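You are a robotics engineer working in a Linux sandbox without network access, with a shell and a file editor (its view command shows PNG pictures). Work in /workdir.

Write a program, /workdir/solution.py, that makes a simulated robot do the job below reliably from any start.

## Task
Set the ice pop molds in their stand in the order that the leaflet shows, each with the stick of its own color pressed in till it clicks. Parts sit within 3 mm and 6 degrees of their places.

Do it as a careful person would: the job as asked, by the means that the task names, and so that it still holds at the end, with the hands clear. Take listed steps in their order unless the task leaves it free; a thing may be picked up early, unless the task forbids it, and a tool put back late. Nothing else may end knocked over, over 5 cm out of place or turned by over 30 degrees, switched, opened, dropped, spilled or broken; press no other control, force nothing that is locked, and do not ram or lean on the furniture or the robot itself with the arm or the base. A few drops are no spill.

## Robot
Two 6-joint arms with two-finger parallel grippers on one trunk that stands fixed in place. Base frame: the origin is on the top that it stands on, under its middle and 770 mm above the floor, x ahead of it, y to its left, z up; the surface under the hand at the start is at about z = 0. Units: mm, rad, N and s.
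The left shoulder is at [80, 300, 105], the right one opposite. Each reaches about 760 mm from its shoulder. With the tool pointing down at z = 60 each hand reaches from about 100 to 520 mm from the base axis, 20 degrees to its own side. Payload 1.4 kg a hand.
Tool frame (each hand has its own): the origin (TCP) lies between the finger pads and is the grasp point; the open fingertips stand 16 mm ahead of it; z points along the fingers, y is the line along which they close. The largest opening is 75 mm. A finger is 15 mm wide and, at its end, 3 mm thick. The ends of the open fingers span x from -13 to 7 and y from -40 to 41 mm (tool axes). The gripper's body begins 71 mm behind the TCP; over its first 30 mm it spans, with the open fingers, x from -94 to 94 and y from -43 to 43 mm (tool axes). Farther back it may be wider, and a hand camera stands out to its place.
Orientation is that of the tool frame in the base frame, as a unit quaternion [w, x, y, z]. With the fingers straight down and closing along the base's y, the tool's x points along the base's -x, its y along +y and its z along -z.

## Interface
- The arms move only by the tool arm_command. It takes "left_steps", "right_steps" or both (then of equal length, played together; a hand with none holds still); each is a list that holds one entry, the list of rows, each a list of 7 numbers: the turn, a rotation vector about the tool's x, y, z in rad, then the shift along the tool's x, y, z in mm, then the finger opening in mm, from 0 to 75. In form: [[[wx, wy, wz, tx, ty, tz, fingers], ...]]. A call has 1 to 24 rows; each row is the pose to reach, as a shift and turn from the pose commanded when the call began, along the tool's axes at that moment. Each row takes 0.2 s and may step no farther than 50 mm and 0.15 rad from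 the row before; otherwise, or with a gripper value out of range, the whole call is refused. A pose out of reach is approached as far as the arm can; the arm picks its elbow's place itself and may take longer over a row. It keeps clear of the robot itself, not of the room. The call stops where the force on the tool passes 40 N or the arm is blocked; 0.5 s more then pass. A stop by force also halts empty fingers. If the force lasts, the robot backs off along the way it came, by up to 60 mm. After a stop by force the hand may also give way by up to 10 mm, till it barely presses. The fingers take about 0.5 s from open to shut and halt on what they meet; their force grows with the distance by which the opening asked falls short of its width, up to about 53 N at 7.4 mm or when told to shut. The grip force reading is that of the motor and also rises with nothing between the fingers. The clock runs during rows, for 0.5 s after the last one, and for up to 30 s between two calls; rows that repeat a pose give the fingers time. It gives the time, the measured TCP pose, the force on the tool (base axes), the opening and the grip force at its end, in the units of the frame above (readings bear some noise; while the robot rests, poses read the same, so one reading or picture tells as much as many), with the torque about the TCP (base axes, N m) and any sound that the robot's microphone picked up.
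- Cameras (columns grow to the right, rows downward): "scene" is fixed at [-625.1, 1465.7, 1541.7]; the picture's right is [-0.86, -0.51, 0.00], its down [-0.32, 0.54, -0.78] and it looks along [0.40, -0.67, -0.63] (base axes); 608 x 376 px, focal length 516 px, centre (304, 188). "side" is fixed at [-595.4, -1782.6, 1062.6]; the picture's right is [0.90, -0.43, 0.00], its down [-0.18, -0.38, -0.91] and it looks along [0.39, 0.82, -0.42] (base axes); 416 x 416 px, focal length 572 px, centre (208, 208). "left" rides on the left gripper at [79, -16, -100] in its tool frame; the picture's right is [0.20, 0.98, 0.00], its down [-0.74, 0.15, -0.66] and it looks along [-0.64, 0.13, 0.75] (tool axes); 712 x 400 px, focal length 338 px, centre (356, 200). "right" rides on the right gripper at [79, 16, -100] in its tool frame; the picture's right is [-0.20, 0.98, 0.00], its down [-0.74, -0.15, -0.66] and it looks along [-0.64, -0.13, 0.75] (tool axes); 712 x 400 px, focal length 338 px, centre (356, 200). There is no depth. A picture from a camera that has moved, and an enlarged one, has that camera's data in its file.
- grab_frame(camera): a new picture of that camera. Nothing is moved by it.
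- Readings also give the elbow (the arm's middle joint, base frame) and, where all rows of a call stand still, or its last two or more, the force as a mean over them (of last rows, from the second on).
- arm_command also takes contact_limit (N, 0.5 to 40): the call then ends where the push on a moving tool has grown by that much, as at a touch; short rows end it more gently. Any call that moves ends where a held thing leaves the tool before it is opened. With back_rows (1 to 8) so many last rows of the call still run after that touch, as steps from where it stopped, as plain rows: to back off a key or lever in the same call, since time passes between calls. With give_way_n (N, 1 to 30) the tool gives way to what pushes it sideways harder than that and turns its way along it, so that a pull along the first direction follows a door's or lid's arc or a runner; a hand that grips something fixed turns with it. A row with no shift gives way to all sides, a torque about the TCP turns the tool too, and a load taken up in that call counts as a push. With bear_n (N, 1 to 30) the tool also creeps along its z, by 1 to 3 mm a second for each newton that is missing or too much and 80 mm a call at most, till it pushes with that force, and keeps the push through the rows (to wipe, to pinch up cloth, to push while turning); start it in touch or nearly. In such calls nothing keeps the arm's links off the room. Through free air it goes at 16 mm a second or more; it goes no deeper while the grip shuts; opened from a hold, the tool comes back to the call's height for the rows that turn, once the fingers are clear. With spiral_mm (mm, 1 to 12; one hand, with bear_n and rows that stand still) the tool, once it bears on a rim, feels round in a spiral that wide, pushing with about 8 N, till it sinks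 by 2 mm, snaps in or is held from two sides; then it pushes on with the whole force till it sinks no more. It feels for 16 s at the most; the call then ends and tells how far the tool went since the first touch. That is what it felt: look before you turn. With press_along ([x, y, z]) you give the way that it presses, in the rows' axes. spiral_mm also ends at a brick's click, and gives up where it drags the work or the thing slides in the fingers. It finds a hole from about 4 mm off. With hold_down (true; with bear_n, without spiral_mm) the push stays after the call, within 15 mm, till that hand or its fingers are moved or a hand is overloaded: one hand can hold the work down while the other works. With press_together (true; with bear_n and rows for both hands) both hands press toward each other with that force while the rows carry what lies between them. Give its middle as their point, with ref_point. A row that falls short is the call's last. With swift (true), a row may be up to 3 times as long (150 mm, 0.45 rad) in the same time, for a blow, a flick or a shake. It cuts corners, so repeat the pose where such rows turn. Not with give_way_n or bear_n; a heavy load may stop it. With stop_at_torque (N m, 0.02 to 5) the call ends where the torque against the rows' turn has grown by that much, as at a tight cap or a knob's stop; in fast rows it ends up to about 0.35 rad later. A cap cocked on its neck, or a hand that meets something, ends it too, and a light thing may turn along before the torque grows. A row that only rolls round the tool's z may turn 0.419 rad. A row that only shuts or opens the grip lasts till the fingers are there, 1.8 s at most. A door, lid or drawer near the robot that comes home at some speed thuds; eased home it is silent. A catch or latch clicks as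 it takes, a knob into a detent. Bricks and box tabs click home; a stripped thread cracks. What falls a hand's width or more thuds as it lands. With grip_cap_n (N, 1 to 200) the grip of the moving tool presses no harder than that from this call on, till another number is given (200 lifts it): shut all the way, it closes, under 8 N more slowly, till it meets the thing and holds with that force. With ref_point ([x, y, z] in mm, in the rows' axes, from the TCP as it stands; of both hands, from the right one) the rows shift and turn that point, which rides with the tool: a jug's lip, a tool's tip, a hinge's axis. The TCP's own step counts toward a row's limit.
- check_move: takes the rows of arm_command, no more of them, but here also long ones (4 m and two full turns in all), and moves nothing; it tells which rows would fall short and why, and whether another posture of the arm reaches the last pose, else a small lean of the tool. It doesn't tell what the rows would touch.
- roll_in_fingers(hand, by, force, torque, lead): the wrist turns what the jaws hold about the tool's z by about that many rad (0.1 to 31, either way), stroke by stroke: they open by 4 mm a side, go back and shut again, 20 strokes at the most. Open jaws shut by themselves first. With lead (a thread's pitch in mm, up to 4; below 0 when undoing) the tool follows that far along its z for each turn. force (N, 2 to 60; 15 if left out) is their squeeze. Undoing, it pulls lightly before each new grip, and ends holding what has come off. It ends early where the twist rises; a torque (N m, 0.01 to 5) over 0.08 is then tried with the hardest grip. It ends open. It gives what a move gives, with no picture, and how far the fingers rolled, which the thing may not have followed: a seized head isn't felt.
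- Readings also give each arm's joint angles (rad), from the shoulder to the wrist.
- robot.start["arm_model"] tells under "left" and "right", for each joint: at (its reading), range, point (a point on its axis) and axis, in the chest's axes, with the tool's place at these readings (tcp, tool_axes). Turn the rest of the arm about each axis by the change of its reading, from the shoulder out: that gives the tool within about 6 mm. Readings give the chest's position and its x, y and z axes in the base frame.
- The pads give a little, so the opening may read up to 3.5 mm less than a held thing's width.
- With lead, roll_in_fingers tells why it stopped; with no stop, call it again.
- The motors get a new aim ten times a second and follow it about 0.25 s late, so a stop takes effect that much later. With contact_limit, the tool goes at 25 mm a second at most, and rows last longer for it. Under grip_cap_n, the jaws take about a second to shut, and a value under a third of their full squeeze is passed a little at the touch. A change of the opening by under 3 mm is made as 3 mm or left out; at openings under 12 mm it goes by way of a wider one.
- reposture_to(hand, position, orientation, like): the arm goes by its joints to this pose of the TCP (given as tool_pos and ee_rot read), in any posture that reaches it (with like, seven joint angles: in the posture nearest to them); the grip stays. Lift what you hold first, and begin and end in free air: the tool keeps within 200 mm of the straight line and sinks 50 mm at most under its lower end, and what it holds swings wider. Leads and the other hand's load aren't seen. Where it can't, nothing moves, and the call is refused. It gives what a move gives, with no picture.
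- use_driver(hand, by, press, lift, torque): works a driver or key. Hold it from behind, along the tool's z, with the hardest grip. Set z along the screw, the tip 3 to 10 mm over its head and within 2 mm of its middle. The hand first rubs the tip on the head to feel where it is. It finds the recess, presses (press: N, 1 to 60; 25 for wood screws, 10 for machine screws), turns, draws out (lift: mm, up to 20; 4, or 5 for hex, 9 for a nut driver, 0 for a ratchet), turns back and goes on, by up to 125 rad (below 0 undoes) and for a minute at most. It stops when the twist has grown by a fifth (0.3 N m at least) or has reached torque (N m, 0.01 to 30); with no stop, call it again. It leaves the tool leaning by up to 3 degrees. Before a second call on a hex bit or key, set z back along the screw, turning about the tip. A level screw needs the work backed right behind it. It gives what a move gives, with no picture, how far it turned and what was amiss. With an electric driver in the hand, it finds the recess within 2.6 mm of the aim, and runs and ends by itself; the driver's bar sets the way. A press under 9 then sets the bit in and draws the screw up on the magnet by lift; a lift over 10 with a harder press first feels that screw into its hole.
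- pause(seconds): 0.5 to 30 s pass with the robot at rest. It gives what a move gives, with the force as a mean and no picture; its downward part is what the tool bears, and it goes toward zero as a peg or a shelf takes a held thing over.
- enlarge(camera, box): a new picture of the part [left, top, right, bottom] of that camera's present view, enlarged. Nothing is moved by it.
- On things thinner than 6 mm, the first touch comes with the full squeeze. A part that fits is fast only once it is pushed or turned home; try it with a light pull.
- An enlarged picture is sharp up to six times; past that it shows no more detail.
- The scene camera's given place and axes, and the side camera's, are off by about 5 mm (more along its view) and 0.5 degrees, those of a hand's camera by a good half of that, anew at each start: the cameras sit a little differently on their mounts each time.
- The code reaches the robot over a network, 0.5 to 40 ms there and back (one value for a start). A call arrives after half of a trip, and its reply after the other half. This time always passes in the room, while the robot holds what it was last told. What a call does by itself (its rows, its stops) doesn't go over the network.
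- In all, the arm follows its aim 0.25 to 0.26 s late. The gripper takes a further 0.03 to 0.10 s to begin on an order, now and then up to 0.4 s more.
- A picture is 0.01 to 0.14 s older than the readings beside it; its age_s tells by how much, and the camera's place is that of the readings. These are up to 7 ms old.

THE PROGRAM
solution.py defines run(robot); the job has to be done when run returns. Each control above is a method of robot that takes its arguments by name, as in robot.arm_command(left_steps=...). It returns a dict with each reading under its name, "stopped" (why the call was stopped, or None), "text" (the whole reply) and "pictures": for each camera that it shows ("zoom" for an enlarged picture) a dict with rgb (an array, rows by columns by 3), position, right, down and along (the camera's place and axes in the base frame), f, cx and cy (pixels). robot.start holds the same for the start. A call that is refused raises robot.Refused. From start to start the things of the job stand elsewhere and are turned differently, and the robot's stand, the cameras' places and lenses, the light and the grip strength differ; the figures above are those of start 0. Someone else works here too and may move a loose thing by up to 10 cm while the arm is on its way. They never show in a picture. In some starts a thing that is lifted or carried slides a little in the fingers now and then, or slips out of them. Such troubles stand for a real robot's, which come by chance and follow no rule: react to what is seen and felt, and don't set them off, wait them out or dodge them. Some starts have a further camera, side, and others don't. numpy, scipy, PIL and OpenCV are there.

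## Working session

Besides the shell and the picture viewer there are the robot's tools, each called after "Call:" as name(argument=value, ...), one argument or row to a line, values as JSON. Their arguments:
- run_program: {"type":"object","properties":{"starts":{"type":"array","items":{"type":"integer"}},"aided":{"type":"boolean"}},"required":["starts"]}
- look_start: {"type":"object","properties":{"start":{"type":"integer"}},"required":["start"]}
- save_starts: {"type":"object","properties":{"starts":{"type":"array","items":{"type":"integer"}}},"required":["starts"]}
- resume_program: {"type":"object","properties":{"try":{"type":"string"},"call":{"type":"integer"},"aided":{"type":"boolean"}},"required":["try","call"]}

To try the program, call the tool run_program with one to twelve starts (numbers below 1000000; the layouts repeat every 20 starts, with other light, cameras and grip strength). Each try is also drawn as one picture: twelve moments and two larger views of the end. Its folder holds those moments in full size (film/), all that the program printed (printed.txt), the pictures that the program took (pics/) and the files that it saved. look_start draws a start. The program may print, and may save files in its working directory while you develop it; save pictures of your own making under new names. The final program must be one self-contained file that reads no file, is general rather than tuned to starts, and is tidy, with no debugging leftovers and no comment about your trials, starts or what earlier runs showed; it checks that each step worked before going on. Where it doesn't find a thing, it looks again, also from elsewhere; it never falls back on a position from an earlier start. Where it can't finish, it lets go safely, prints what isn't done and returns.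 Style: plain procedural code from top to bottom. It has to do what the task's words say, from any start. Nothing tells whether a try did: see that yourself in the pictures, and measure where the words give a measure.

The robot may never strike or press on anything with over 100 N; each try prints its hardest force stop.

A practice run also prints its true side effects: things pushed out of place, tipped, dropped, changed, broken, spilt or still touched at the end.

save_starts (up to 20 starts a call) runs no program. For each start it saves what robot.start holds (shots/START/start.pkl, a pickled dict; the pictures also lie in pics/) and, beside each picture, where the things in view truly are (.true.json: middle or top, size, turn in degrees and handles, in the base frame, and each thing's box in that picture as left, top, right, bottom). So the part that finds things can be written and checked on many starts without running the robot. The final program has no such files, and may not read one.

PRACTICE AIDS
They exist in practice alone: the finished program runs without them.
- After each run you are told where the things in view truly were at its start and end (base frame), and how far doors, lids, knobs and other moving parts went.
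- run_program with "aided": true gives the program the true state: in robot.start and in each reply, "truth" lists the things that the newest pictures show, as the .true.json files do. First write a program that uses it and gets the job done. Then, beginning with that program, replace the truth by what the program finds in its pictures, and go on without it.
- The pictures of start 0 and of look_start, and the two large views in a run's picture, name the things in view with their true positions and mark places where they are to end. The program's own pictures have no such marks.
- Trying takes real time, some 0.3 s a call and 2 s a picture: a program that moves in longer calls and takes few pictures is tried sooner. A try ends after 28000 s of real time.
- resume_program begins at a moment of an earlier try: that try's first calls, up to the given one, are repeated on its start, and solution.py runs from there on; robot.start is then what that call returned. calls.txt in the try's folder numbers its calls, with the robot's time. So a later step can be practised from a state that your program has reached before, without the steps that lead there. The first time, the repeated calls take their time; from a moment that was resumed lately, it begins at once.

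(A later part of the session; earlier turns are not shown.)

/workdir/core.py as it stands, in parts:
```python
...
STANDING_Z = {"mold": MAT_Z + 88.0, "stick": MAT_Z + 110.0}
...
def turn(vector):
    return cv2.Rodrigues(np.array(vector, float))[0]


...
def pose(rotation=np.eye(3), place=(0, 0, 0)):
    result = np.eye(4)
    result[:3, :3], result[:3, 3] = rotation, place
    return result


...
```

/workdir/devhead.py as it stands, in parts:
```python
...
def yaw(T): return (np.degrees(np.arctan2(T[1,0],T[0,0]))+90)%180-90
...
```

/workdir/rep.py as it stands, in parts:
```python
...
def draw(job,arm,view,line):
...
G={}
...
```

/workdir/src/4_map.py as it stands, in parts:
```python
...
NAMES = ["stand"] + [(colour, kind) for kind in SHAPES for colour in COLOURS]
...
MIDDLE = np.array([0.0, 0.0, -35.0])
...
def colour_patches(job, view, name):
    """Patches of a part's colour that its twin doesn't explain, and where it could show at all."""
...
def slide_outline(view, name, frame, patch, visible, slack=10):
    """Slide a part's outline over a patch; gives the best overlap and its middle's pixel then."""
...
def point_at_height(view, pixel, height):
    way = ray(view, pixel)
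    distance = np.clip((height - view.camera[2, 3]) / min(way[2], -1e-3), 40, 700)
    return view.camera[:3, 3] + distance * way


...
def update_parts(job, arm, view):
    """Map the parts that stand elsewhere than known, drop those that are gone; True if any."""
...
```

```bash
cd /workdir && cat src/7_handle.py
```

```text
# ---------------------------------------------------------------- choosing a grip

# Where on the part's axis it is held, and where that point lies between the pads.
GRIP_POINTS = {"mold": (-5.0, (-1.5, 0, 7)), "stick": (-14.0, (-2, 0, 4))}
MOUTH = {"mold": COLLAR, "stick": TRAY}
# Turns of the fingers against the part's wide side, and how much less each is liked.
ASKEW = {"mold": {0: 0, 90: 30}, "stick": {0: 0, 15: 7, -15: 7, 25: 13, -25: 13, 90: 40}}
TILTS = [*np.arange(10, 45, 2.5), *range(45, 116, 5), *range(-115, 10, 10)]
HALF_TURN = np.diag([-1.0, -1.0, 1.0, 1.0])


def seat_of(job, name):
    """Where a part belongs."""
    seat = job.things["stand"] @ shift(*(HOLES[job.order.index(name[0])] + COLLAR * UP))
    if name[1] == "stick":
        mold = job.things.get(twin_of(name), seat)
        seat = (mold if mold[:3, 0] @ seat[:3, 0] > 0 else mold @ HALF_TURN) @ shift(0, 0, TRAY)
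    return seat


def remember_seated(job, name):
    if name[1] == "mold":
        remember_on(job, name, seat_of(job, name), "stand", spread_of(0.4, 0.1, 0.2, 0.7))
    else:
        remember_on(job, name, seat_of(job, name), twin_of(name), spread_of(0.7, 0.5, 0.7, 1.5))


def in_seat(job, name, frame, up, across):
    """Whether a part at this pose stands no farther than that from its seat."""
    offset = inverse(seat_of(job, name)) @ frame
    return offset[2, 3] < up and np.linalg.norm(offset[:2, 3]) < across and lean_of(offset) < 30


def grips(kind):
    """Ways to hold a part, the best first: tool poses in its frame, and the width held."""
    height, pad = GRIP_POINTS[kind]
    found = []
    for askew, cost in ASKEW[kind].items():
        for tilt in TILTS:
            for heading in (askew, askew + 180):
                rotation = pointing((0, 0, 0), heading, tilt)[:3, :3]
                found.append(SimpleNamespace(
                    pose=pose(rotation, height * UP - rotation @ pad),
                    width=np.ptp(SHAPES[kind][0] @ rotation[:, 1]),
                    cost=cost + max(tilt - 20, min(4 * (20 - tilt), 70 - tilt / 2))))
    return sorted(found, key=lambda grip: grip.cost)


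def has_room(job, arm, tool, opening, ignored=None, room=0.05):
    """Whether the hand, opened this far, fits at a pose and the arm gets there."""
    return (tool[2, 2] < -0.35 and carried(tool, BODY_SKIN)[:, 2].min() > MAT_Z + 5
            and reach(arm, tool, room) is not None
            and clearance(job, carried(tool, hand_points(opening)), ignored) > 2)


def can_take(job, arm, grip, frame, ignored=None):
    tool = frame @ grip.pose
    return (has_room(job, arm, tool, grip.width + 20, ignored)
            and has_room(job, arm, hover(tool), grip.width + 20, ignored)
            and robot_agrees(job, arm, raised(arm, tool, tool[2, 3] + 110), shift(0, 0, -8) @ tool))


def hover(tool):
    return shift(0, 0, 36) @ tool @ shift(0, 0, -14)


def seat_grips(job, name, room):
    """The arms, grips and half turns of the part with which it can be seated."""
    seat = shift(0, 0, 8) @ seat_of(job, name)
    for grip in grips(name[1]):
        for arm in nearest_arms(job, job.things[name][:3, 3]):
            for flip in (np.eye(4), HALF_TURN):
                tool = seat @ flip @ grip.pose
                if has_room(job, arm, tool, grip.width + 9, name, room):
                    yield arm, grip, flip


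def plan_seating(job, name):
    """An arm and a grip that suit the part both where it is and at its seat, or None."""
    for room in (0.3, 0.18, 0.05) if name[1] == "stick" else (0.05,):
        for arm, grip, flip in seat_grips(job, name, room):
            if can_take(job, arm, grip, job.things[name]) and robot_agrees(
                    job, arm, seat_of(job, name) @ flip @ grip.pose):
                return arm, grip, flip
    return None


def resting_poses(job, name):
    """Poses in which a part could be put down on the mat, clear of all else."""
    skin, stand = PART_SKINS[name[1]], job.things["stand"]
    spots = [carried(stand, (x, y, 0)) for x in (-105, -130) for y in range(-120, 121, 60)]
    spots += [carried(stand, (x, y, 0)) for x in (-70, -10, 50) for y in (-360, -290, 220, 290, 360)]
    spots.sort(key=lambda spot: np.linalg.norm(spot - job.things[name][:3, 3]))
    attitudes = [turn([0, 92 * DEG, 0]), turn([92 * DEG, 0, 0])]
    for attitude in [np.eye(3)] + attitudes if name[1] == "mold" else attitudes[:1]:
        for spot in spots:
            for heading in np.arange(0, 360, 30) * DEG:
                rotation = turn(heading * UP) @ attitude
                frame = pose(rotation, spot - rotation @ MIDDLE)
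                frame[2, 3] += MAT_Z - carried(frame, skin)[:, 2].min()
                if clearance(job, carried(shift(0, 0, 12) @ frame, skin), name) > 10:
                    yield frame


def plan_turning(job, name):
    """An arm, a grip and a pose to put the part down in, from which it can then be seated."""
    first = [(arm, grip) for grip in grips(name[1]) for arm in job.arms.values()
             if has_room(job, arm, job.things[name] @ grip.pose, grip.width + 20)]
    second = list(seat_grips(job, name, 0.1))
    for frame in resting_poses(job, name) if first else ():
        if any(has_room(job, arm, frame @ grip.pose, grip.width + 20, name, 0.15)
               and can_take(job, arm, grip, frame, name) for arm, grip, _ in second):
            for target in (frame, frame @ HALF_TURN):
                for arm, grip in list(first):
                    if can_take(job, arm, grip, target, name):
                        if can_take(job, arm, grip, job.things[name]):
                            return arm, grip, target
                        first = [other for other in first if other[1] is not grip]
    raise Trouble("no grip suits it")


# ---------------------------------------------------------------- taking and placing parts

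SQUEEZE = {"mold": 18, "stick": 200}
STIFFNESS = np.array([80.0, 80, 80, 10, 10, 10])  # N m per rad


def check_part(job, arm, name):
    view = look(job, arm)
    DBG(job, arm, 'check', view=view, seen=view.seen.get(name), err=terr(job, name))
    share, count = view.seen.get(name, (0, 0))
    before = {other: frame[:3, 3] for other, frame in job.things.items()}
    if count > 12 and share < 0.45:
        forget(job, name)
    update_parts(job, arm, view)
    if any(other not in job.things or np.linalg.norm(job.things[other][:3, 3] - place) > 6
           for other, place in before.items()):
        raise Trouble("something is not where it was")


def pick(job, arm, name, grip):
    def goal():
        return job.things[name] @ grip.pose

    take_turn(job, arm)
    arm.opening = grip.width + 20
    travel(job, arm, raised(arm, hover(goal())))
    check_part(job, arm, name)
    if not move(job, arm, shift(0, 0, 25) @ goal(), goal(), step=15):
        forget(job, name)
        raise Trouble("the hand was stopped")
    check_part(job, arm, name)
    settle(job, arm, goal(), 1.2)
    set_fingers(job, arm, 0, grip_cap_n=SQUEEZE[name[1]])
    frame = job.things[name]
    forget(job, name)
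    if abs(finger_gap(job, arm) - grip.width) > 4.5:
        set_fingers(job, arm, grip.width + 20)
        raise Trouble("the fingers missed it")
    arm.held = SimpleNamespace(name=name, width=grip.width, source=frame, snaps=job.snaps,
                               pose=inverse(tool_now(job, arm)) @ frame, flip=np.eye(4))


def lift(job, arm, height):
    if not move(job, arm, raised(arm, shift(0, 0, height) @ tool_now(job, arm)), step=14):
        raise Trouble("the lift was stopped")


def let_go(job, arm, extra):
    """Open by extra and draw the hand straight up."""
    held, arm.held = arm.held, None
    job.last_seen[held.name] = carried(tool_now(job, arm) @ held.pose, MIDDLE)
    set_fingers(job, arm, held.width + extra)
    lift(job, arm, 42)


def put_down(job, arm, target):
    goal = target @ inverse(arm.held.pose)
    travel(job, arm, raised(arm, shift(0, 0, 42) @ goal))
    settle(job, arm, raised(arm, shift(0, 0, 40) @ goal), 1.2)
    move(job, arm, shift(0, 0, 2) @ goal, step=10)
    let_go(job, arm, 15)


def look_at_load(job, arm):
    """See whether the part has slid in the fingers, and update the map from the same picture."""
    view, held = take_view(job, arm), arm.held
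    mold = held.name[0], "mold"
    twin = part_hulls(view, view.camera, mold, job.things[mold]) if mold in job.things else ()
    from_hand = [SimpleNamespace(**{**vars(view), "camera": view.mount})]

    def edges_in(view, frame, span):
        return part_edges(job, view, view.camera, held.name, frame, span, view.fingers, twin, True)

    share, frame = fit_body(from_hand, held.pose, spread_of(0.4, 0.4, 0.3, 0.3), edges_in, (4, 3, 3))
    best = max(share + 0.1, 0.6), held.pose
    slid = np.diag(np.array([3, 0.7, 3, DEG, 5 * DEG, DEG]) ** 2)
    slid[3:, 3:] += np.outer(held.pose[:3, 2], held.pose[:3, 2]) * (4 * DEG) ** 2
    for swing in (0, -12, 12, -25, 25):
        if best[0] < 0.9:
            start = turned_about(held.pose, 5 * UP, (0, swing * DEG, 0))
            fit = fit_body(from_hand, start, slid, edges_in, WIDE[2:])
            best = max(best, fit, key=lambda fit: fit[0])
    DBG(job, arm, 'held', view=view, tight=share, best=best[0], change=gap(held.pose, best[1]) * [1, 1, 1, 57, 57, 57])
    held.pose = best[1]
    paint(view.hidden, part_hulls(view, view.mount, held.name, held.pose, True), 4)
    track(job, arm, view)
    DBG(job, arm, 'inhand', err=terr(job, held.name, arm), stand=view.seen.get('stand'), mold=view.seen.get(mold), support=stand_support(job, view))
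    return view


def stand_support(job, view):
    """The share of the outlines of the stand and of the parts in it that the view bears out."""
    seen = [view.seen[name] for name in ["stand", *job.done] if name in view.seen]
    return sum(share * count for share, count in seen) / max(sum(count for _, count in seen), 40)


def over_seat(job, arm, height, twist=0):
    """The tool pose that holds the part this far above its seat, leaned about the mouth."""
    seat = seat_of(job, arm.held.name) @ arm.held.flip @ pose(turn(twist * DEG * UP))
    mouth = carried(seat, (0, 0, -MOUTH[arm.held.name[1]]))
    goal = lean_to_reach(arm, seat @ shift(0, 0, height) @ inverse(arm.held.pose), mouth, 24)
    if goal is None:
        raise Trouble("its seat is out of reach")
    return goal


def height_over_seat(job, arm):
    return (inverse(seat_of(job, arm.held.name)) @ tool_now(job, arm) @ arm.held.pose)[2, 3]


def enter_seat(job, arm, last, enough):
    """Carry the part over its seat and lower it to last above it, or at least to enough."""
    kind = arm.held.name[1]
    depth = LENGTH[kind] - MOUTH[kind]
    for _ in range(4):
        travel(job, arm, raised(arm, backed(over_seat(job, arm, depth + 24), 45)))
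        if stand_support(job, look_at_load(job, arm)) < 0.45:
            DBG(job, arm, '!! stand doubted')
            search_stand(job, arm)
            continue
        travel(job, arm, over_seat(job, arm, depth + 20))
        settle(job, arm, over_seat(job, arm, depth + 6), 1.2)
        move(job, arm, over_seat(job, arm, depth - 14), step=12)
        DBG(job, arm, 'entered', h=height_over_seat(job, arm) - depth, err=terr(job, arm.held.name, arm))
        if height_over_seat(job, arm) < depth - 4:
            move(job, arm, *[over_seat(job, arm, height)
                             for height in np.linspace(depth - 24, last, 5)], step=12)
        DBG(job, arm, 'lowered', h=height_over_seat(job, arm), err=terr(job, arm.held.name, arm))
        if height_over_seat(job, arm) > last + 4:
            relax(job, arm)
        if height_over_seat(job, arm) < enough:
            return
        lift(job, arm, depth + 24 - height_over_seat(job, arm))
    raise Trouble("it does not go in")


def bearing(job, arm, height, force, twist=0):
    """Joint aims that push the stick down: each soft joint is aimed beyond by what it will give."""
    angles = reach(arm, over_seat(job, arm, height, twist))
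    tool, axes, points = chain(arm, angles)
    spot = carried(tool @ arm.held.pose, (0, 0, -TRAY))
    return angles + np.cross(axes, spot - points) @ -UP * force / 1000 / STIFFNESS


def clicked(job, arm):
    return job.snaps > arm.held.snaps


def press(job, arm, force):
    """Push the stick on by up to 10 mm and twist it a little if it is down; gives the way made."""
    height = max(height_over_seat(job, arm), 0)
    first, last = bearing(job, arm, height, 0), bearing(job, arm, max(height - 10, 0), force)
    went = run_path(job, arm, [*np.linspace(first, last, 8), last])
    DBG(job, arm, 'press %d 0' % force, h0=height, h=height_over_seat(job, arm), F=job.reply[arm.hand + '_force'], heard=job.reply.get('heard'), stop=job.reply['stopped'], truth=tru(job.reply, arm.held.name))
    for twist in (2, 4, 6, 1, -2, -4, -6, -1) if height < 3 and force > 20 else ():
        if went and not clicked(job, arm):
            went = run_path(job, arm, [bearing(job, arm, 0, force, twist)], arm.aim)
            DBG(job, arm, 'press %d %d' % (force, twist), h=height_over_seat(job, arm), F=job.reply[arm.hand + '_force'], heard=job.reply.get('heard'), stop=job.reply['stopped'], truth=tru(job.reply, arm.held.name))
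    relax(job, arm)
    return height - max(height_over_seat(job, arm), 0)


def press_till_click(job, arm, strongest):
    if height_over_seat(job, arm) < 20 and not clicked(job, arm):
        move(job, arm, over_seat(job, arm, 0), step=5)
        relax(job, arm)
    force = 10
    while not clicked(job, arm):
        if force > strongest:
            raise Trouble("it does not click")
        low = height_over_seat(job, arm) < 3
        way = press(job, arm, force)
        if low or (way < 4 and height_over_seat(job, arm) > 3):
            force += 6


def check_seat(job, arm, name):
    """See from close by, and if need be from farther back, that the part is at its seat."""
    remember_seated(job, name)
    for back in (0, 30, 30):
        if back:
            travel(job, arm, raised(arm, backed(tool_now(job, arm), back)))
        view = look(job, arm)
        DBG(job, arm, 'seated', view=view, seen=view.seen.get(name), err=terr(job, name))
        if confirmed(view, name, 15):
            return
    forget(job, name)
    raise Trouble("it is not seen at its seat")


def seat_part(job, name, attempt):
    plan = plan_seating(job, name)
    if plan is None:
        arm, grip, target = plan_turning(job, name)
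        DBG(job, arm, '!! turning %s %s' % name, hand=arm.hand, grip=fmt(grip.pose), target=fmt(target))
        pick(job, arm, name, grip)
        lift(job, arm, 42)
        put_down(job, arm, target)
        return
    arm, grip, flip = plan
    DBG(job, arm, '== %s %s' % name, hand=arm.hand, tilt=180 - lean_of(grip.pose), askew=yaw(grip.pose), width=grip.width)
    pick(job, arm, name, grip)
    arm.held.flip = flip
    if name[1] == "mold":
        lift(job, arm, 42)
        enter_seat(job, arm, 8, 15)
        let_go(job, arm, 9)
        check_seat(job, arm, name)
        job.done.add(name)
        return
    if not in_seat(job, name, arm.held.source, 35, 15):
        lift(job, arm, 42)
        enter_seat(job, arm, 9, 32)
        if height_over_seat(job, arm) < 13:
            settle(job, arm, over_seat(job, arm, 8))
    press_till_click(job, arm, 28 + 6 * min(attempt, 2))
    job.done.add(name)
    let_go(job, arm, 20)
    check_seat(job, arm, name)


# ---------------------------------------------------------------- the job

def get_clear(job):
    """After trouble, put back what a hand still holds, unless that is in its seat, and go up."""
    for arm in job.arms.values():
        if not arm.parked:
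            relax(job, arm)
            if arm.held is not None:
                frame = tool_now(job, arm) @ arm.held.pose
                if "stand" in job.things and in_seat(job, arm.held.name, frame, 50, 25):
                    let_go(job, arm, 15)
                else:
                    put_down(job, arm, arm.held.source)
            if tool_now(job, arm)[2, 3] < 180:
                lift(job, arm, 180 - tool_now(job, arm)[2, 3])


def attempted(step, job, *details):
    """Run a step; after trouble, bring the hands to safety and give False."""
    try:
        step(job, *details)
        return True
    except Trouble as trouble:
        DBG(job, None, '!! %s %s: %s' % (step.__name__, details[:1] if step is not survey else '', trouble), stop=str(job.reply['stopped'])[:70], truth=details and isinstance(details[0], tuple) and tru(job.reply, details[0]))
        if step is not get_clear:
            attempted(get_clear, job)
        return False


def prepare(job):
    """Find each hand camera's place, map the table and read the leaflet."""
    for hand, arm in job.arms.items():
        known = calibrate_mount(arm, job.reply_start["pictures"][hand], finger_gap(job, arm))
        for x in (380, 300, 220):
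            if x == 380 or not known:
                move(job, arm, pointing((x, 300 * arm.side, 195), 0, 25))
                known = known or calibrate_mount(
                    arm, job.robot.grab_frame(camera=hand)["pictures"][hand], finger_gap(job, arm))
        arm.parked = True
    for lookouts in (LOOKOUTS, BYWAYS + LOOKOUTS):
        for arm in job.arms.values() if "stand" not in job.things or not job.readings else ():
            take_turn(job, arm)
            survey(job, arm, lookouts)
    job.rails = [frame for name, frame in job.things.items() if name[1] == "stick"]


def do_part(job, name):
    for attempt in range(7):
        for other in [other for other in NAMES[1:] if other not in job.things]:
            if other in job.done:
                remember_seated(job, other)
            elif other == name or other not in job.lost:
                if other not in job.things and not attempted(search, job, other):
                    if other == name and other in job.lost:
                        return
                    job.lost.add(other)
        if name[1] == "mold" and name in job.things and in_seat(job, name, job.things[name], 3, 3):
            job.done.add(name)
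        if name in job.things and name not in job.done:
            attempted(seat_part, job, name, attempt)
        if name in job.done:
            return


def work(job):
    job.reply_start, job.lost = job.robot.start, set()
    prepare(job)
    job.order = list(max(set(job.readings), key=job.readings.count))
    DBG(job, None, 'surveyed', missing=[n for n in NAMES if n not in job.things], readings=len(job.readings), kinds=len(set(job.readings)))
    for kind, way in (("mold", -1), ("stick", 1)):
        for row in (job.order[:4], job.order[4:]):
            for colour in row[::way]:
                if kind == "mold" or (colour, "mold") in job.done:
                    do_part(job, (colour, kind))
    for arm in job.arms.values():
        attempted(park, job, arm)
    print('not done:', [n for n in NAMES[1:] if n not in job.done])
```

```bash
cd /workdir && cat rep.py && cat summ.sh && ls runs | tail -8 && head -60 runs/027*/dbg.txt | cut -c1-200
```

```text
# replay a recorded run offline:  rep.py RUN [pattern ...] -> draws the views whose debug line matches
import sys,glob,pickle,cv2,re,importlib.util,os,numpy as np
run=sys.argv[1]; run=glob.glob(f'/workdir/runs/*{run}*')[-1]
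pat=sys.argv[2] if len(sys.argv)>2 else None
src=os.environ.get('SRC',run+'/solution.py')
spec=importlib.util.spec_from_file_location('sol',src); S=importlib.util.module_from_spec(spec); spec.loader.exec_module(S)
start,log=pickle.load(open(run+'/log.pkl','rb'))
files={c:sorted((f for f in glob.glob(f'{run}/pics/*_{c}.png') if '/000_' not in f),key=lambda f:int(os.path.basename(f).split('_')[0])) for c in ('left','right','scene','side','zoom')}
class End(BaseException): pass
class Replay:
    class Refused(Exception): pass
    def __init__(s): s.start=start; s.i=0; s.n={c:0 for c in files}
    def __getattr__(s,name):
        def call(**kw):
            if s.i>=len(log): raise End()
            n,k,r=log[s.i]; s.i+=1
            if n!=name: print('DIVERGED at',s.i,n,name); raise End()
            if isinstance(r,tuple): raise s.Refused(r[1])
            r=dict(r)
            if r.get('pictures'):
                r['pictures']={c:dict(p) for c,p in r['pictures'].items()}
                for c,p in r['pictures'].items():
                    p['rgb']=cv2.imread(files[c][s.n[c]])[...,::-1].copy(); s.n[c]+=1
            return r
        return call
ims=[]
def draw(job,arm,view,line):
    im=np.ascontiguousarray(view.image.astype(np.uint8)[...,::-1])
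    def dots(pix,ok,col):
        for p,o in zip(pix,ok): cv2.circle(im,tuple(np.round(np.clip(p,-1e4,1e4)*8).astype(int).tolist()),6,col if o else (0,0,255),-1,cv2.LINE_AA,3)
    for n,(pts,nor,off,clear) in S.measure_things(job,view,view.camera,dict(job.things),3).items():
        dots(S.project(view,view.camera,pts),clear&(np.abs(off)<1.6),(0,255,0) if n=='stand' else (255,255,255))
    if arm is not None and arm.held is not None and hasattr(view,'fingers'):
        for h in S.part_hulls(view,view.mount,arm.held.name,arm.held.pose,True): cv2.polylines(im,[np.round(h).astype(np.int32)],True,(255,255,0),1)
    im=np.ascontiguousarray(im[::-1,::-1]); cv2.rectangle(im,(0,0),(712,18),(0,0,0),-1); cv2.putText(im,line[:90],(2,13),0,0.45,(255,255,255),1)
    return im
def hook(job,arm,tag,view,line):
    if os.environ.get('V'): print(line)
    if pat and view is not None and re.search(pat,line): ims.append(draw(job,arm,view,line))
    if os.environ.get('STOP') and len(job.robot.log)>=int(os.environ['STOP']):
        G['job']=job;G['arm']=arm;G['view']=view; raise End()
G={}
S._HOOK=hook; S.Rec.save=lambda s:None
os.chdir('/tmp')
try: S.run(Replay())
except End: pass
if ims:
    ims=ims[-int(os.environ.get('N',6)):]; cols=2 if len(ims)<=6 else 3
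    while len(ims)%cols: ims.append(np.zeros_like(ims[0]))
    cv2.imwrite('/workdir/v/a.png',np.vstack([np.hstack(ims[k:k+cols]) for k in range(0,len(ims),cols)]))
if os.environ.get('POST'): exec(open(os.environ['POST']).read())
#!/bin/bash
# summary of a run folder set: troubles, snaps
for d in /workdir/runs/$1*; do echo "--- $(basename $d)"; python3 - "$d" <<'PY'
import sys,re
L=open(sys.argv[1]+'/dbg.txt').read().split('\n')
out=[];cur=''
for l in L:
    if ' surveyed ' in l and 'missing=[]' not in l: print(l[:200])
    m=re.search(r'== (\w+) (\w+) hand=(\w)\w+ tilt=([\d.]+) askew=([-\d.]+)',l)
    if m and m[2]=='stick': cur='%s %s%.0f/%.0f'%(m[1][:3],m[3],float(m[4]),float(m[5]))
    m=re.search(r'press (\d+) (-?\d+) .*heard=\S*snap',l)
    if m: out.append(cur+':%s%s'%(m[1],'' if m[2]=='0' else '~'+m[2]))
    if '!!' in l or 'Error' in l or 'File' in l: print(l[:230])
print(' | '.join(out))
PY
done
023_start2
024_start2
025_start2
026_start0
026_start1
026_start3
026_start4
027_start4
4 t5 survey n=3
6 t7 survey n=6
8 t9 survey n=7
10 t12 survey n=7
12 t15 survey n=8
14 t18 survey n=9
17 t23 survey n=12
19 t25 survey n=12
21 t27 survey n=12
23 t30 survey n=13
25 t33 survey n=13
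27 t36 survey n=13
27 t36 surveyed missing=[('green', 'mold'), ('red', 'stick'), ('teal', 'stick'), ('pink', 'stick')] readings=5 kinds=1
31 t40 search truth=([237.0, 230.0, 53.0], -90.0, 0, [9.0, 97.0])
34 t42 search truth=([237.0, 230.0, 53.0], -90.0, 0, [9.0, 97.0])
37 t45 close spot=[256.2 217.2  50. ]
40 t50 close spot=[256.2 217.2  50. ]
43 t52 close spot=[256.2 217.2  50. ]
46 t55 search truth=([237.0, -360.0, 66.0], -90.0, 0, [13.0, 119.0])
49 t57 search truth=([237.0, -360.0, 66.0], -90.0, 0, [13.0, 119.0])
52 t59 search truth=([237.0, -360.0, 66.0], -90.0, 0, [13.0, 119.0])
55 t62 search truth=([237.0, -360.0, 66.0], -90.0, 0, [13.0, 119.0])
58 t64 search truth=([237.0, -360.0, 66.0], -90.0, 0, [13.0, 119.0])
61 t67 search truth=([237.0, -360.0, 66.0], -90.0, 0, [13.0, 119.0])
64 t70 search truth=([237.0, -360.0, 66.0], -90.0, 0, [13.0, 119.0])
67 t72 search truth=([237.0, -360.0, 66.0], -90.0, 0, [13.0, 119.0])
71 t79 search truth=([237.0, -360.0, 66.0], -90.0, 0, [13.0, 119.0])
74 t82 search truth=([237.0, -360.0, 66.0], -90.0, 0, [13.0, 119.0])
77 t85 search truth=([237.0, -360.0, 66.0], -90.0, 0, [13.0, 119.0])
81 t89 search truth=([237.0, -360.0, 66.0], -90.0, 0, [13.0, 119.0])
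84 t91 search truth=([237.0, -360.0, 66.0], -90.0, 0, [13.0, 119.0])
86 t91 == green mold hand=left tilt=22.50 askew=0.00 width=49.00
89 t95 check seen=0.79/81 err=[ 1.9 -3.4  0.4 -0.3]
91 t97 check seen=0.94/136 err=[ 1.9 -3.5  0.2 -0.2]
96 t105 held tight=0.95 best=1.05 change=[0. 0. 0. 0. 0. 0.]
96 t105 inhand err=[ 4.3 -2.9 -0.1  0.7] stand=0.92/311 mold=None support=0.92
99 t108 entered h=-13.40 err=[ 5.4 -1.4  1.   0.2]
100 t110 lowered h=9.47 err=[ 5.2 -2.   1.7  0.3]
103 t113 seated seen=0.91/45 err=[ 4.  -3.1  0.1  0.2]
105 t113 == yellow mold hand=left tilt=20.00 askew=0.00 width=49.00
107 t117 check seen=0.88/84 err=[ 2.  -1.  -0.4 -0.2]
109 t119 check seen=0.93/134 err=[ 1.9 -1.  -0.4 -0. ]
114 t127 held tight=0.97 best=1.07 change=[0. 0. 0. 0. 0. 0.]
114 t127 inhand err=[ 4.  -3.1 -1.7  0.4] stand=0.93/279 mold=None support=0.93
119 t132 entered h=-13.89 err=[ 4.3 -2.7 -1.8  0.1]
120 t134 lowered h=8.43 err=[ 6.5 -1.3 -1.5  0.5]
123 t136 seated seen=0.78/46 err=[ 4.3 -2.3 -0.   0.3]
125 t136 == orange mold hand=left tilt=20.00 askew=0.00 width=49.00
127 t141 check seen=0.87/83 err=[-0.4 -2.8  0.3 -0. ]
129 t142 check seen=0.86/132 err=[-0.4 -2.7  0.3 -0. ]
136 t152 held tight=0.99 best=1.09 change=[0. 0. 0. 0. 0. 0.]
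136 t152 inhand err=[ 2.2 -3.2 -0.7  0.4] stand=0.97/174 mold=None support=0.95
140 t156 entered h=-12.01 err=[ 2.7 -2.4 -0.1  0.4]
141 t158 lowered h=7.62 err=[ 4.2 -3.  -0.4 -0.1]
144 t160 seated seen=0.69/45 err=[ 3.  -2.2 -0.1  0.5]
146 t160 == red mold hand=left tilt=20.00 askew=0.00 width=49.00
148 t163 check seen=0.88/80 err=[ 2.  -2.  -0.4 -0. ]
148 t163 !! seat_part (('red', 'mold'),): something is not where it was stop=None truth=([315.0, 230.0, 53.0], -90.0, 0, [9.0, 97.0])
152 t165 == red mold hand=left tilt=20.00 askew=0.00 width=49.00
154 t167 check seen=0.89/81 err=[ 1.9 -2.  -0.5 -0. ]
```

```bash
cd /workdir && grep -n "def find_part" -A62 src_v2/4_map.py; cat t19.py | head -40; cat harvest.py
```

```text
170:def find_part(job, view, name, poses, least=0.6):
171-    """The best place for a part among the unexplained blobs of its colour, or None."""
172-    colour = name[0]
173-    free = (view.maps[colour] > 0.5) & (view.hidden == 0)
174-    twin = (colour, "stick" if name[1] == "mold" else "mold")
175-    covered = view.hidden.copy()
176-    if twin in job.things:
177-        paint(covered, part_hulls(view, view.camera, twin, job.things[twin].pose), 3)
178-    free &= covered == 0
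179-    other_colours = sum(view.maps[other] for other in COLOURS if other != colour) > 0.5
180-    visible = shrunk((covered == 0) * (1 - 0.7 * other_colours))
181-    joined = cv2.morphologyEx(free.astype(np.uint8), cv2.MORPH_CLOSE, np.ones((7, 7)))
182-    count, labels, stats, middles = cv2.connectedComponentsWithStats(joined)
183-    best = least, None
184-    for label in sorted(range(1, count), key=lambda k: -stats[k, cv2.CC_STAT_AREA])[:3]:
185-        if stats[label, cv2.CC_STAT_AREA] < 400:
186-            break
187-        blob = shrunk(labels == label)
188-        for frame in poses:
189-            middle = np.vstack(shown_solids(name, frame)).mean(0)
190-            overlap, frame = blob_match(
191-                view, name, blob, visible, placed_on_ray(view, frame, middle, middles[label]))
192-            if overlap > 0.3:
193-                overlap, frame = blob_match(view, name, blob, visible, frame)
194-            if overlap > best[0] and np.linalg.norm(frame[:3, 3] - view.camera[:3, 3]) < 380:
195-                best = overlap, frame
196-    return best[1]
197-
198-
199-def find_standing_parts(job, arm, view):
200-    """Add the parts that stand in the view and are not yet on the map."""
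201-    added = []
202-    for name in NAMES[1:]:
203-        if name not in job.things:
204-            frame = find_part(job, view, name, resting_poses(name[1]))
205-            if frame is not None:
206-                remember(job, name, frame, spread_of(20, 0.3, 0.1 if name[1] == "mold" else 1, 15))
207-                added.append(name)
208-    if added:
209-        trial = fit_map(job, arm, view, (14, 12, 10, 8, 6, 4, 3), ())
210-        for name in added:
211-            share, count = trial.seen.get(name, (0, 0))
212-            if share < 0.65 or count < 25:
213-                del job.things[name]
214-    track(job, arm, view, (14, 12, 10, 8, 6, 4, 3, 3))
215-
216-
217-def find_stand(views):
218-    """Search the views, laid flat at the plate's height, for the pattern of its edges."""
219-    cell, origin = 2.0, np.array([60.0, -400.0])
220-    grid = np.stack(np.meshgrid(np.arange(270), np.arange(400), indexing="ij"), axis=2)
221-    floor = np.dstack([origin + cell * grid, np.full(grid.shape[:2], PLATE_Z)])
222-    slopes = np.zeros((*grid.shape[:2], 2), np.float32)
223-    for view in views:
224-        pixels = project(view, view.camera, floor)
225-        usable = in_sight(view.hidden | view.coloured, pixels.reshape(-1, 2)).reshape(grid.shape[:2])
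226-        usable &= (depths(view.camera, floor) > 30) & (depths(view.camera, floor) < 400)
227-        flat = cv2.GaussianBlur(sample(view.grey, pixels), (0, 0), 1.0)
228-        change = np.dstack(np.gradient(flat))
229-        usable = cv2.erode(usable.astype(np.uint8), np.ones((3, 3)))
230-        slopes += change / (np.linalg.norm(change, axis=2) + 0.05)[..., None] * usable[..., None]
231-    slopes = cv2.GaussianBlur(slopes, (0, 0), 1.0)
232-    best = -np.inf, None
import pickle,cv2,copy,sys,numpy as np
import solution as S
from solution import *
H=pickle.load(open('h1.pkl','rb'))
def mkview(h):
    job=copy.deepcopy(h['job']); arm=job.arms[h['hand']]
    pic=dict(h['pic'],rgb=cv2.imread(h['file'])[...,::-1].copy())
    job.robot=SimpleNamespace(grab_frame=lambda camera:{'pictures':{camera:pic}},log=[])
    return job,arm,take_view(job,arm)
def relerr(job,arm,h,P):
    nm=arm.held.name; r={'truth':h['truth']}
    ts,tm=tru(r,nm),tru(r,(nm[0],'mold'))
    if ts is None or tm is None: return None
    T=tool_now(job,arm)@P; M=job.things[nm[0],'mold'].pose
    e=(carried(T,(0,0,-53))-carried(M,(0,0,-44)))-(np.array(ts[0])-tm[0])
    return np.r_[e,(yaw(T)-yaw(M)-(ts[1]-tm[1])+90)%180-90]
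if __name__=='__main__':
  res={}
  for h in H:
    if h['tag']!='held': continue
    job,arm,view=mkview(h); held=arm.held
    if held.name[1]!='stick': continue
    low=height_over_seat(job,arm)<40
    alone, mold = SimpleNamespace(things={}), (held.name[0], "mold")
    twin = part_hulls(view, view.camera, mold, job.things[mold].pose)
    def edges_at(frame, span): return part_edges(alone, view, view.mount, held.name, frame, span, view.fingers, twin, True)
    a=held.pose[:3,2]
    def sp(v,spin):
        s=np.diag(np.array(v)**2); s[3:,3:]+=np.outer(a,a)*(spin*DEG)**2; return s
    P={'none':held.pose}
    for k,s in {'wide':sp([3,.7,3,DEG,5*DEG,DEG],4),'old':sp([3,.7,3,DEG,5*DEG,DEG],0),'tight':sp([.5,.5,.5,.3*DEG,.5*DEG,.3*DEG],0.3)}.items():
        P[k]=fit_body(view,view.mount,held.pose,s,edges_at,WIDE[2:])[0]
    track(job,arm,view)
    for k,p in P.items():
        e=relerr(job,arm,h,p)
        if e is not None and np.abs(e).max()<10: res.setdefault((low,k,h['run']),[]).append(e)
  for k,v in sorted(res.items()): print(k,len(v),np.mean(v,0),np.std(v,0))
# replay runs and store every 'held' view with the job's state before the fit
import sys,glob,pickle,cv2,os,importlib.util,copy,numpy as np
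out=[]
for run in sorted(sum((glob.glob(f'/workdir/runs/{a}*') for a in sys.argv[2:]),[])):
    spec=importlib.util.spec_from_file_location('sol',run+'/solution.py'); S=importlib.util.module_from_spec(spec); spec.loader.exec_module(S)
    start,log=pickle.load(open(run+'/log.pkl','rb'))
    files={c:sorted((f for f in glob.glob(f'{run}/pics/*_{c}.png') if '/000_' not in f),key=lambda f:int(os.path.basename(f).split('_')[0])) for c in ('left','right','scene','side','zoom')}
    class End(BaseException): pass
    class Replay:
        class Refused(Exception): pass
        def __init__(s): s.start=start; s.i=0; s.n={c:0 for c in files}; s.last=None
        def __getattr__(s,name):
            def call(**kw):
                if s.i>=len(log): raise End()
                n,k,r=log[s.i]; s.i+=1
                if n!=name: print('DIVERGED at',s.i,n,name); raise End()
                if isinstance(r,tuple): raise s.Refused(r[1])
                r=dict(r)
                if r.get('pictures'):
                    r['pictures']={c:dict(p) for c,p in r['pictures'].items()}
                    for c,p in r['pictures'].items():
                        s.file=files[c][s.n[c]]
                        p['rgb']=cv2.imread(s.file)[...,::-1].copy(); s.n[c]+=1; s.last=p
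                return r
            return call
    R=Replay()
    def hook(job,arm,tag,view,line):
        if view is not None:
            j=copy.copy(job); j.robot=None; j.reply={k:v for k,v in job.reply.items() if k!='pictures'}
            out.append(pickle.loads(pickle.dumps(dict(run=os.path.basename(run),call=R.i,tag=tag,job=j,hand=arm.hand,file=R.file,pic={k:v for k,v in R.last.items() if k!='rgb'},truth=log[R.i-1][2].get('truth'),camera=view.camera,mount=view.mount,angles=view.angles))))
    S._HOOK=hook; S.Rec.save=lambda s:None
    os.chdir('/tmp')
    try: S.run(R)
    except End: pass
    print(run,len(out))
pickle.dump(out,open('/workdir/'+sys.argv[1],'wb'))
```

```bash
cd /workdir && cat > post1.py <<'E'
job,arm,view=G['job'],G['arm'],G['view']
print(list(job.things))
for name in S.NAMES[1:]:
    if name in job.things: continue
    patches,visible=S.colour_patches(job,view,name)
    for patch,middle in patches:
        out=[]
        for spin in np.arange(-90,90,30)*S.DEG:
            pixel=middle; o=[]
            for _ in range(3):
                place=S.point_at_height(view,pixel,S.STANDING_Z[name[1]]+S.MIDDLE[2])
                frame=S.pose(S.turn(spin*S.UP),(*place[:2],S.STANDING_Z[name[1]]))
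                ov,pixel=S.slide_outline(view,name,frame,patch,visible); o.append(round(float(ov),2))
            out.append((round(spin/S.DEG),o,frame[:2,3].round()))
        print(name,int(patch.sum()*9),middle.round(),max(out,key=lambda x:x[1][-1]))
E
for s in 6 8 19; do STOP=$s POST=/workdir/post1.py python3 rep.py 027_start4 survey; done
```

```text
[('yellow', 'mold'), ('teal', 'mold'), ('pink', 'mold'), ('red', 'mold'), ('orange', 'mold'), ('purple', 'mold')]
('green', 'mold') 7381 [233.  41.] (0, [0.9, 0.92, 0.92], array([240., 228.]))
('green', 'mold') 317 [ 32. 228.] (60, [0.17, 0.2, 0.17], array([557., -25.]))
('blue', 'mold') 30064 [606.  88.] (30, [0.3, 0.35, 0.36], array([196., 464.]))
('blue', 'mold') 606 [101. 223.] (60, [0.32, 0.36, 0.36], array([582.,  29.]))
('orange', 'stick') 6790 [675. 275.] (-90, [0.26, 0.33, 0.33], array([350., 686.]))
('yellow', 'stick') 304 [ 59. 237.] (60, [0.25, 0.23, 0.24], array([507.,  40.]))
('green', 'stick') 7381 [233.  41.] (30, [0.71, 0.72, 0.72], array([237., 227.]))
('green', 'stick') 317 [ 32. 228.] (60, [0.24, 0.23, 0.23], array([501.,  20.]))
('teal', 'stick') 333 [126. 223.] (60, [0.49, 0.48, 0.48], array([489., 113.]))
('blue', 'stick') 30064 [606.  88.] (30, [0.21, 0.25, 0.27], array([183., 431.]))
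('blue', 'stick') 606 [101. 223.] (60, [0.42, 0.42, 0.42], array([476.,  92.]))
('purple', 'stick') 638 [ 76. 214.] (60, [0.4, 0.41, 0.41], array([466.,  69.]))
('pink', 'stick') 607 [ 50. 205.] (60, [0.36, 0.36, 0.36], array([454.,  53.]))
[('yellow', 'mold'), ('teal', 'mold'), ('pink', 'mold'), ('red', 'mold'), ('orange', 'mold'), ('purple', 'mold'), ('blue', 'mold')]
('orange', 'stick') 4594 [649. 264.] (60, [0.34, 0.36, 0.36], array([518., 711.]))
('teal', 'stick') 546 [120. 202.] (60, [0.4, 0.4, 0.4], array([492., 119.]))
('blue', 'stick') 23725 [585.  45.] (30, [0.34, 0.36, 0.38], array([263., 524.]))
('blue', 'stick') 488 [ 98. 194.] (60, [0.37, 0.36, 0.36], array([479., 105.]))
('purple', 'stick') 503 [ 76. 188.] (60, [0.35, 0.36, 0.36], array([469.,  84.]))
('pink', 'stick') 555 [ 54. 181.] (30, [0.35, 0.34, 0.35], array([459.,  68.]))
('pink', 'stick') 337 [158.  96.] (60, [0.14, 0.13, 0.14], array([324., 233.]))
[('yellow', 'mold'), ('teal', 'mold'), ('pink', 'mold'), ('red', 'mold'), ('orange', 'mold'), ('purple', 'mold'), ('blue', 'mold'), 'stand', ('yellow', 'stick'), ('green', 'stick'), ('blue', 'stick'), ('purple', 'stick')]
('red', 'stick') 5016 [249.  89.] (0, [0.91, 0.91, 0.91], array([ 242., -364.]))
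('orange', 'stick') 1905 [438.  83.] (-30, [0.41, 0.41, 0.42], array([ 266., -242.]))
('orange', 'stick') 1064 [391. 207.] (-90, [0.53, 0.51, 0.51], array([ 391., -286.]))
('orange', 'stick') 982 [403. 145.] (-60, [0.26, 0.27, 0.27], array([ 333., -244.]))
('teal', 'stick') 6830 [497.  39.] (0, [0.93, 0.93, 0.93], array([ 240., -213.]))
('pink', 'stick') 3492 [369.  66.] (0, [0.57, 0.57, 0.57], array([ 242., -287.]))
('pink', 'stick') 637 [645. 196.] (-60, [0.37, 0.37, 0.37], array([449., -33.]))
```

```bash
cd /workdir && cat > post2.py <<'E'
job,arm,view=G['job'],G['arm'],G['view']
for n,f in job.things.items(): print(n,f[:3,3].round(1),round(S.yaw(f),1),view.seen.get(n))
E
grep -n '!!' runs/027_start4/dbg.txt | cut -c1-220; STOP=148 POST=/workdir/post2.py python3 rep.py 027_start4 'check'
```

```text
58:148 t163 !! seat_part (('red', 'mold'),): something is not where it was stop=None truth=([315.0, 230.0, 53.0], -90.0, 0, [9.0, 97.0])
77:202 t218 !! seat_part (('purple', 'mold'),): something is not where it was stop=None truth=([237.0, 305.0, 53.0], -90.0, 0, [9.0, 97.0])
137:552 t395 !! seat_part (('red', 'stick'),): no grip suits it stop=None truth=([237.0, -360.0, 66.0], -90.0, 0, [13.0, 119.0])
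138:739 t440 !! seat_part (('red', 'stick'),): no grip suits it stop=None truth=([237.0, -360.0, 66.0], -90.0, 0, [13.0, 119.0])
139:925 t485 !! seat_part (('red', 'stick'),): no grip suits it stop=None truth=([237.0, -360.0, 66.0], -90.0, 0, [13.0, 119.0])
140:1111 t530 !! seat_part (('red', 'stick'),): no grip suits it stop=None truth=([237.0, -360.0, 66.0], -90.0, 0, [13.0, 119.0])
141:1297 t576 !! seat_part (('red', 'stick'),): no grip suits it stop=None truth=([237.0, -360.0, 66.0], -90.0, 0, [13.0, 119.0])
142:1483 t621 !! seat_part (('red', 'stick'),): no grip suits it stop=None truth=([237.0, -360.0, 66.0], -90.0, 0, [13.0, 119.0])
143:1669 t668 !! seat_part (('red', 'stick'),): no grip suits it stop=None truth=([237.0, -360.0, 66.0], -90.0, 0, [13.0, 119.0])
144:1876 t715 !! seat_part (('orange', 'stick'),): no grip suits it stop=None truth=([393.0, -285.0, 66.0], -90.0, 0, [13.0, 119.0])
145:2082 t762 !! seat_part (('orange', 'stick'),): no grip suits it stop=None truth=([393.0, -285.0, 66.0], -90.0, 0, [13.0, 119.0])
146:2288 t810 !! seat_part (('orange', 'stick'),): no grip suits it stop=None truth=([393.0, -285.0, 66.0], -90.0, 0, [13.0, 119.0])
147:2494 t859 !! seat_part (('orange', 'stick'),): no grip suits it stop=None truth=([393.0, -285.0, 66.0], -90.0, 0, [13.0, 119.0])
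148:2700 t905 !! seat_part (('orange', 'stick'),): no grip suits it stop=None truth=([393.0, -285.0, 66.0], -90.0, 0, [13.0, 119.0])
149:2906 t953 !! seat_part (('orange', 'stick'),): no grip suits it stop=None truth=([393.0, -285.0, 66.0], -90.0, 0, [13.0, 119.0])
150:3112 t1001 !! seat_part (('orange', 'stick'),): no grip suits it stop=None truth=([393.0, -285.0, 66.0], -90.0, 0, [13.0, 119.0])
('teal', 'mold') [315.7 378.7  97.2] 0.3 (np.float64(0.9906542056074766), 107)
('pink', 'mold') [394.3 379.6  96.6] 0.4 (np.float64(0.9259259259259259), 81)
('red', 'mold') [316.9 228.   96.6] -0.0 (np.float64(0.875), 80)
('purple', 'mold') [237.9 302.2  97.8] -0.5 (np.float64(1.0), 15)
('blue', 'mold') [395.2 228.6  96.6] 1.1 (np.float64(0.9074074074074074), 54)
stand [328.6   7.7  94.8] 0.5 (np.float64(0.9760479041916168), 167)
('yellow', 'stick') [ 322.  -211.8  118.6] -0.3 None
('green', 'stick') [ 399.5 -362.2  119.1] 0.7 None
('blue', 'stick') [ 324.4 -362.5  119. ] 0.6 None
('purple', 'stick') [ 396.9 -211.4  119.2] 0.0 None
('orange', 'stick') [ 399.  -286.4  119.1] -0.4 None
('red', 'stick') [ 243.5 -363.1  119.1] 1.3 None
('teal', 'stick') [ 240.  -212.5  119.2] 1.5 None
('pink', 'stick') [ 242.6 -287.6  118.9] 0.9 None
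('green', 'mold') [359.1 -91.  105. ] 0.4 None
('yellow', 'mold') [358.  -25.2 104.9] 0.5 None
('orange', 'mold') [357.9  40.8 104.9] 0.5 (np.float64(0.8181818181818182), 11)
```

```bash
cd /workdir && cat > post3.py <<'E'
job,arm,view=G['job'],G['arm'],G['view']
before=dict(job.things)
S.update_parts(job,arm,view)
for n,f in job.things.items():
    if n not in before or np.linalg.norm(f[:3,3]-before[n][:3,3])>5: print(n,f[:3,3].round(1),round(S.yaw(f),1),view.seen.get(n))
print([n for n in before if n not in job.things])
cv2.imwrite('/workdir/v/a.png',np.vstack([draw(job,arm,view,''),np.dstack([(view.maps['teal'][::-1,::-1]*255).astype(np.uint8)]*3)]))
E
STOP=148 POST=/workdir/post3.py python3 rep.py 027_start4 'check';
```

```text
('blue', 'stick') [279.9 383.7 119. ] -24.7 (np.float64(0.7941176470588235), 34)
[]
```

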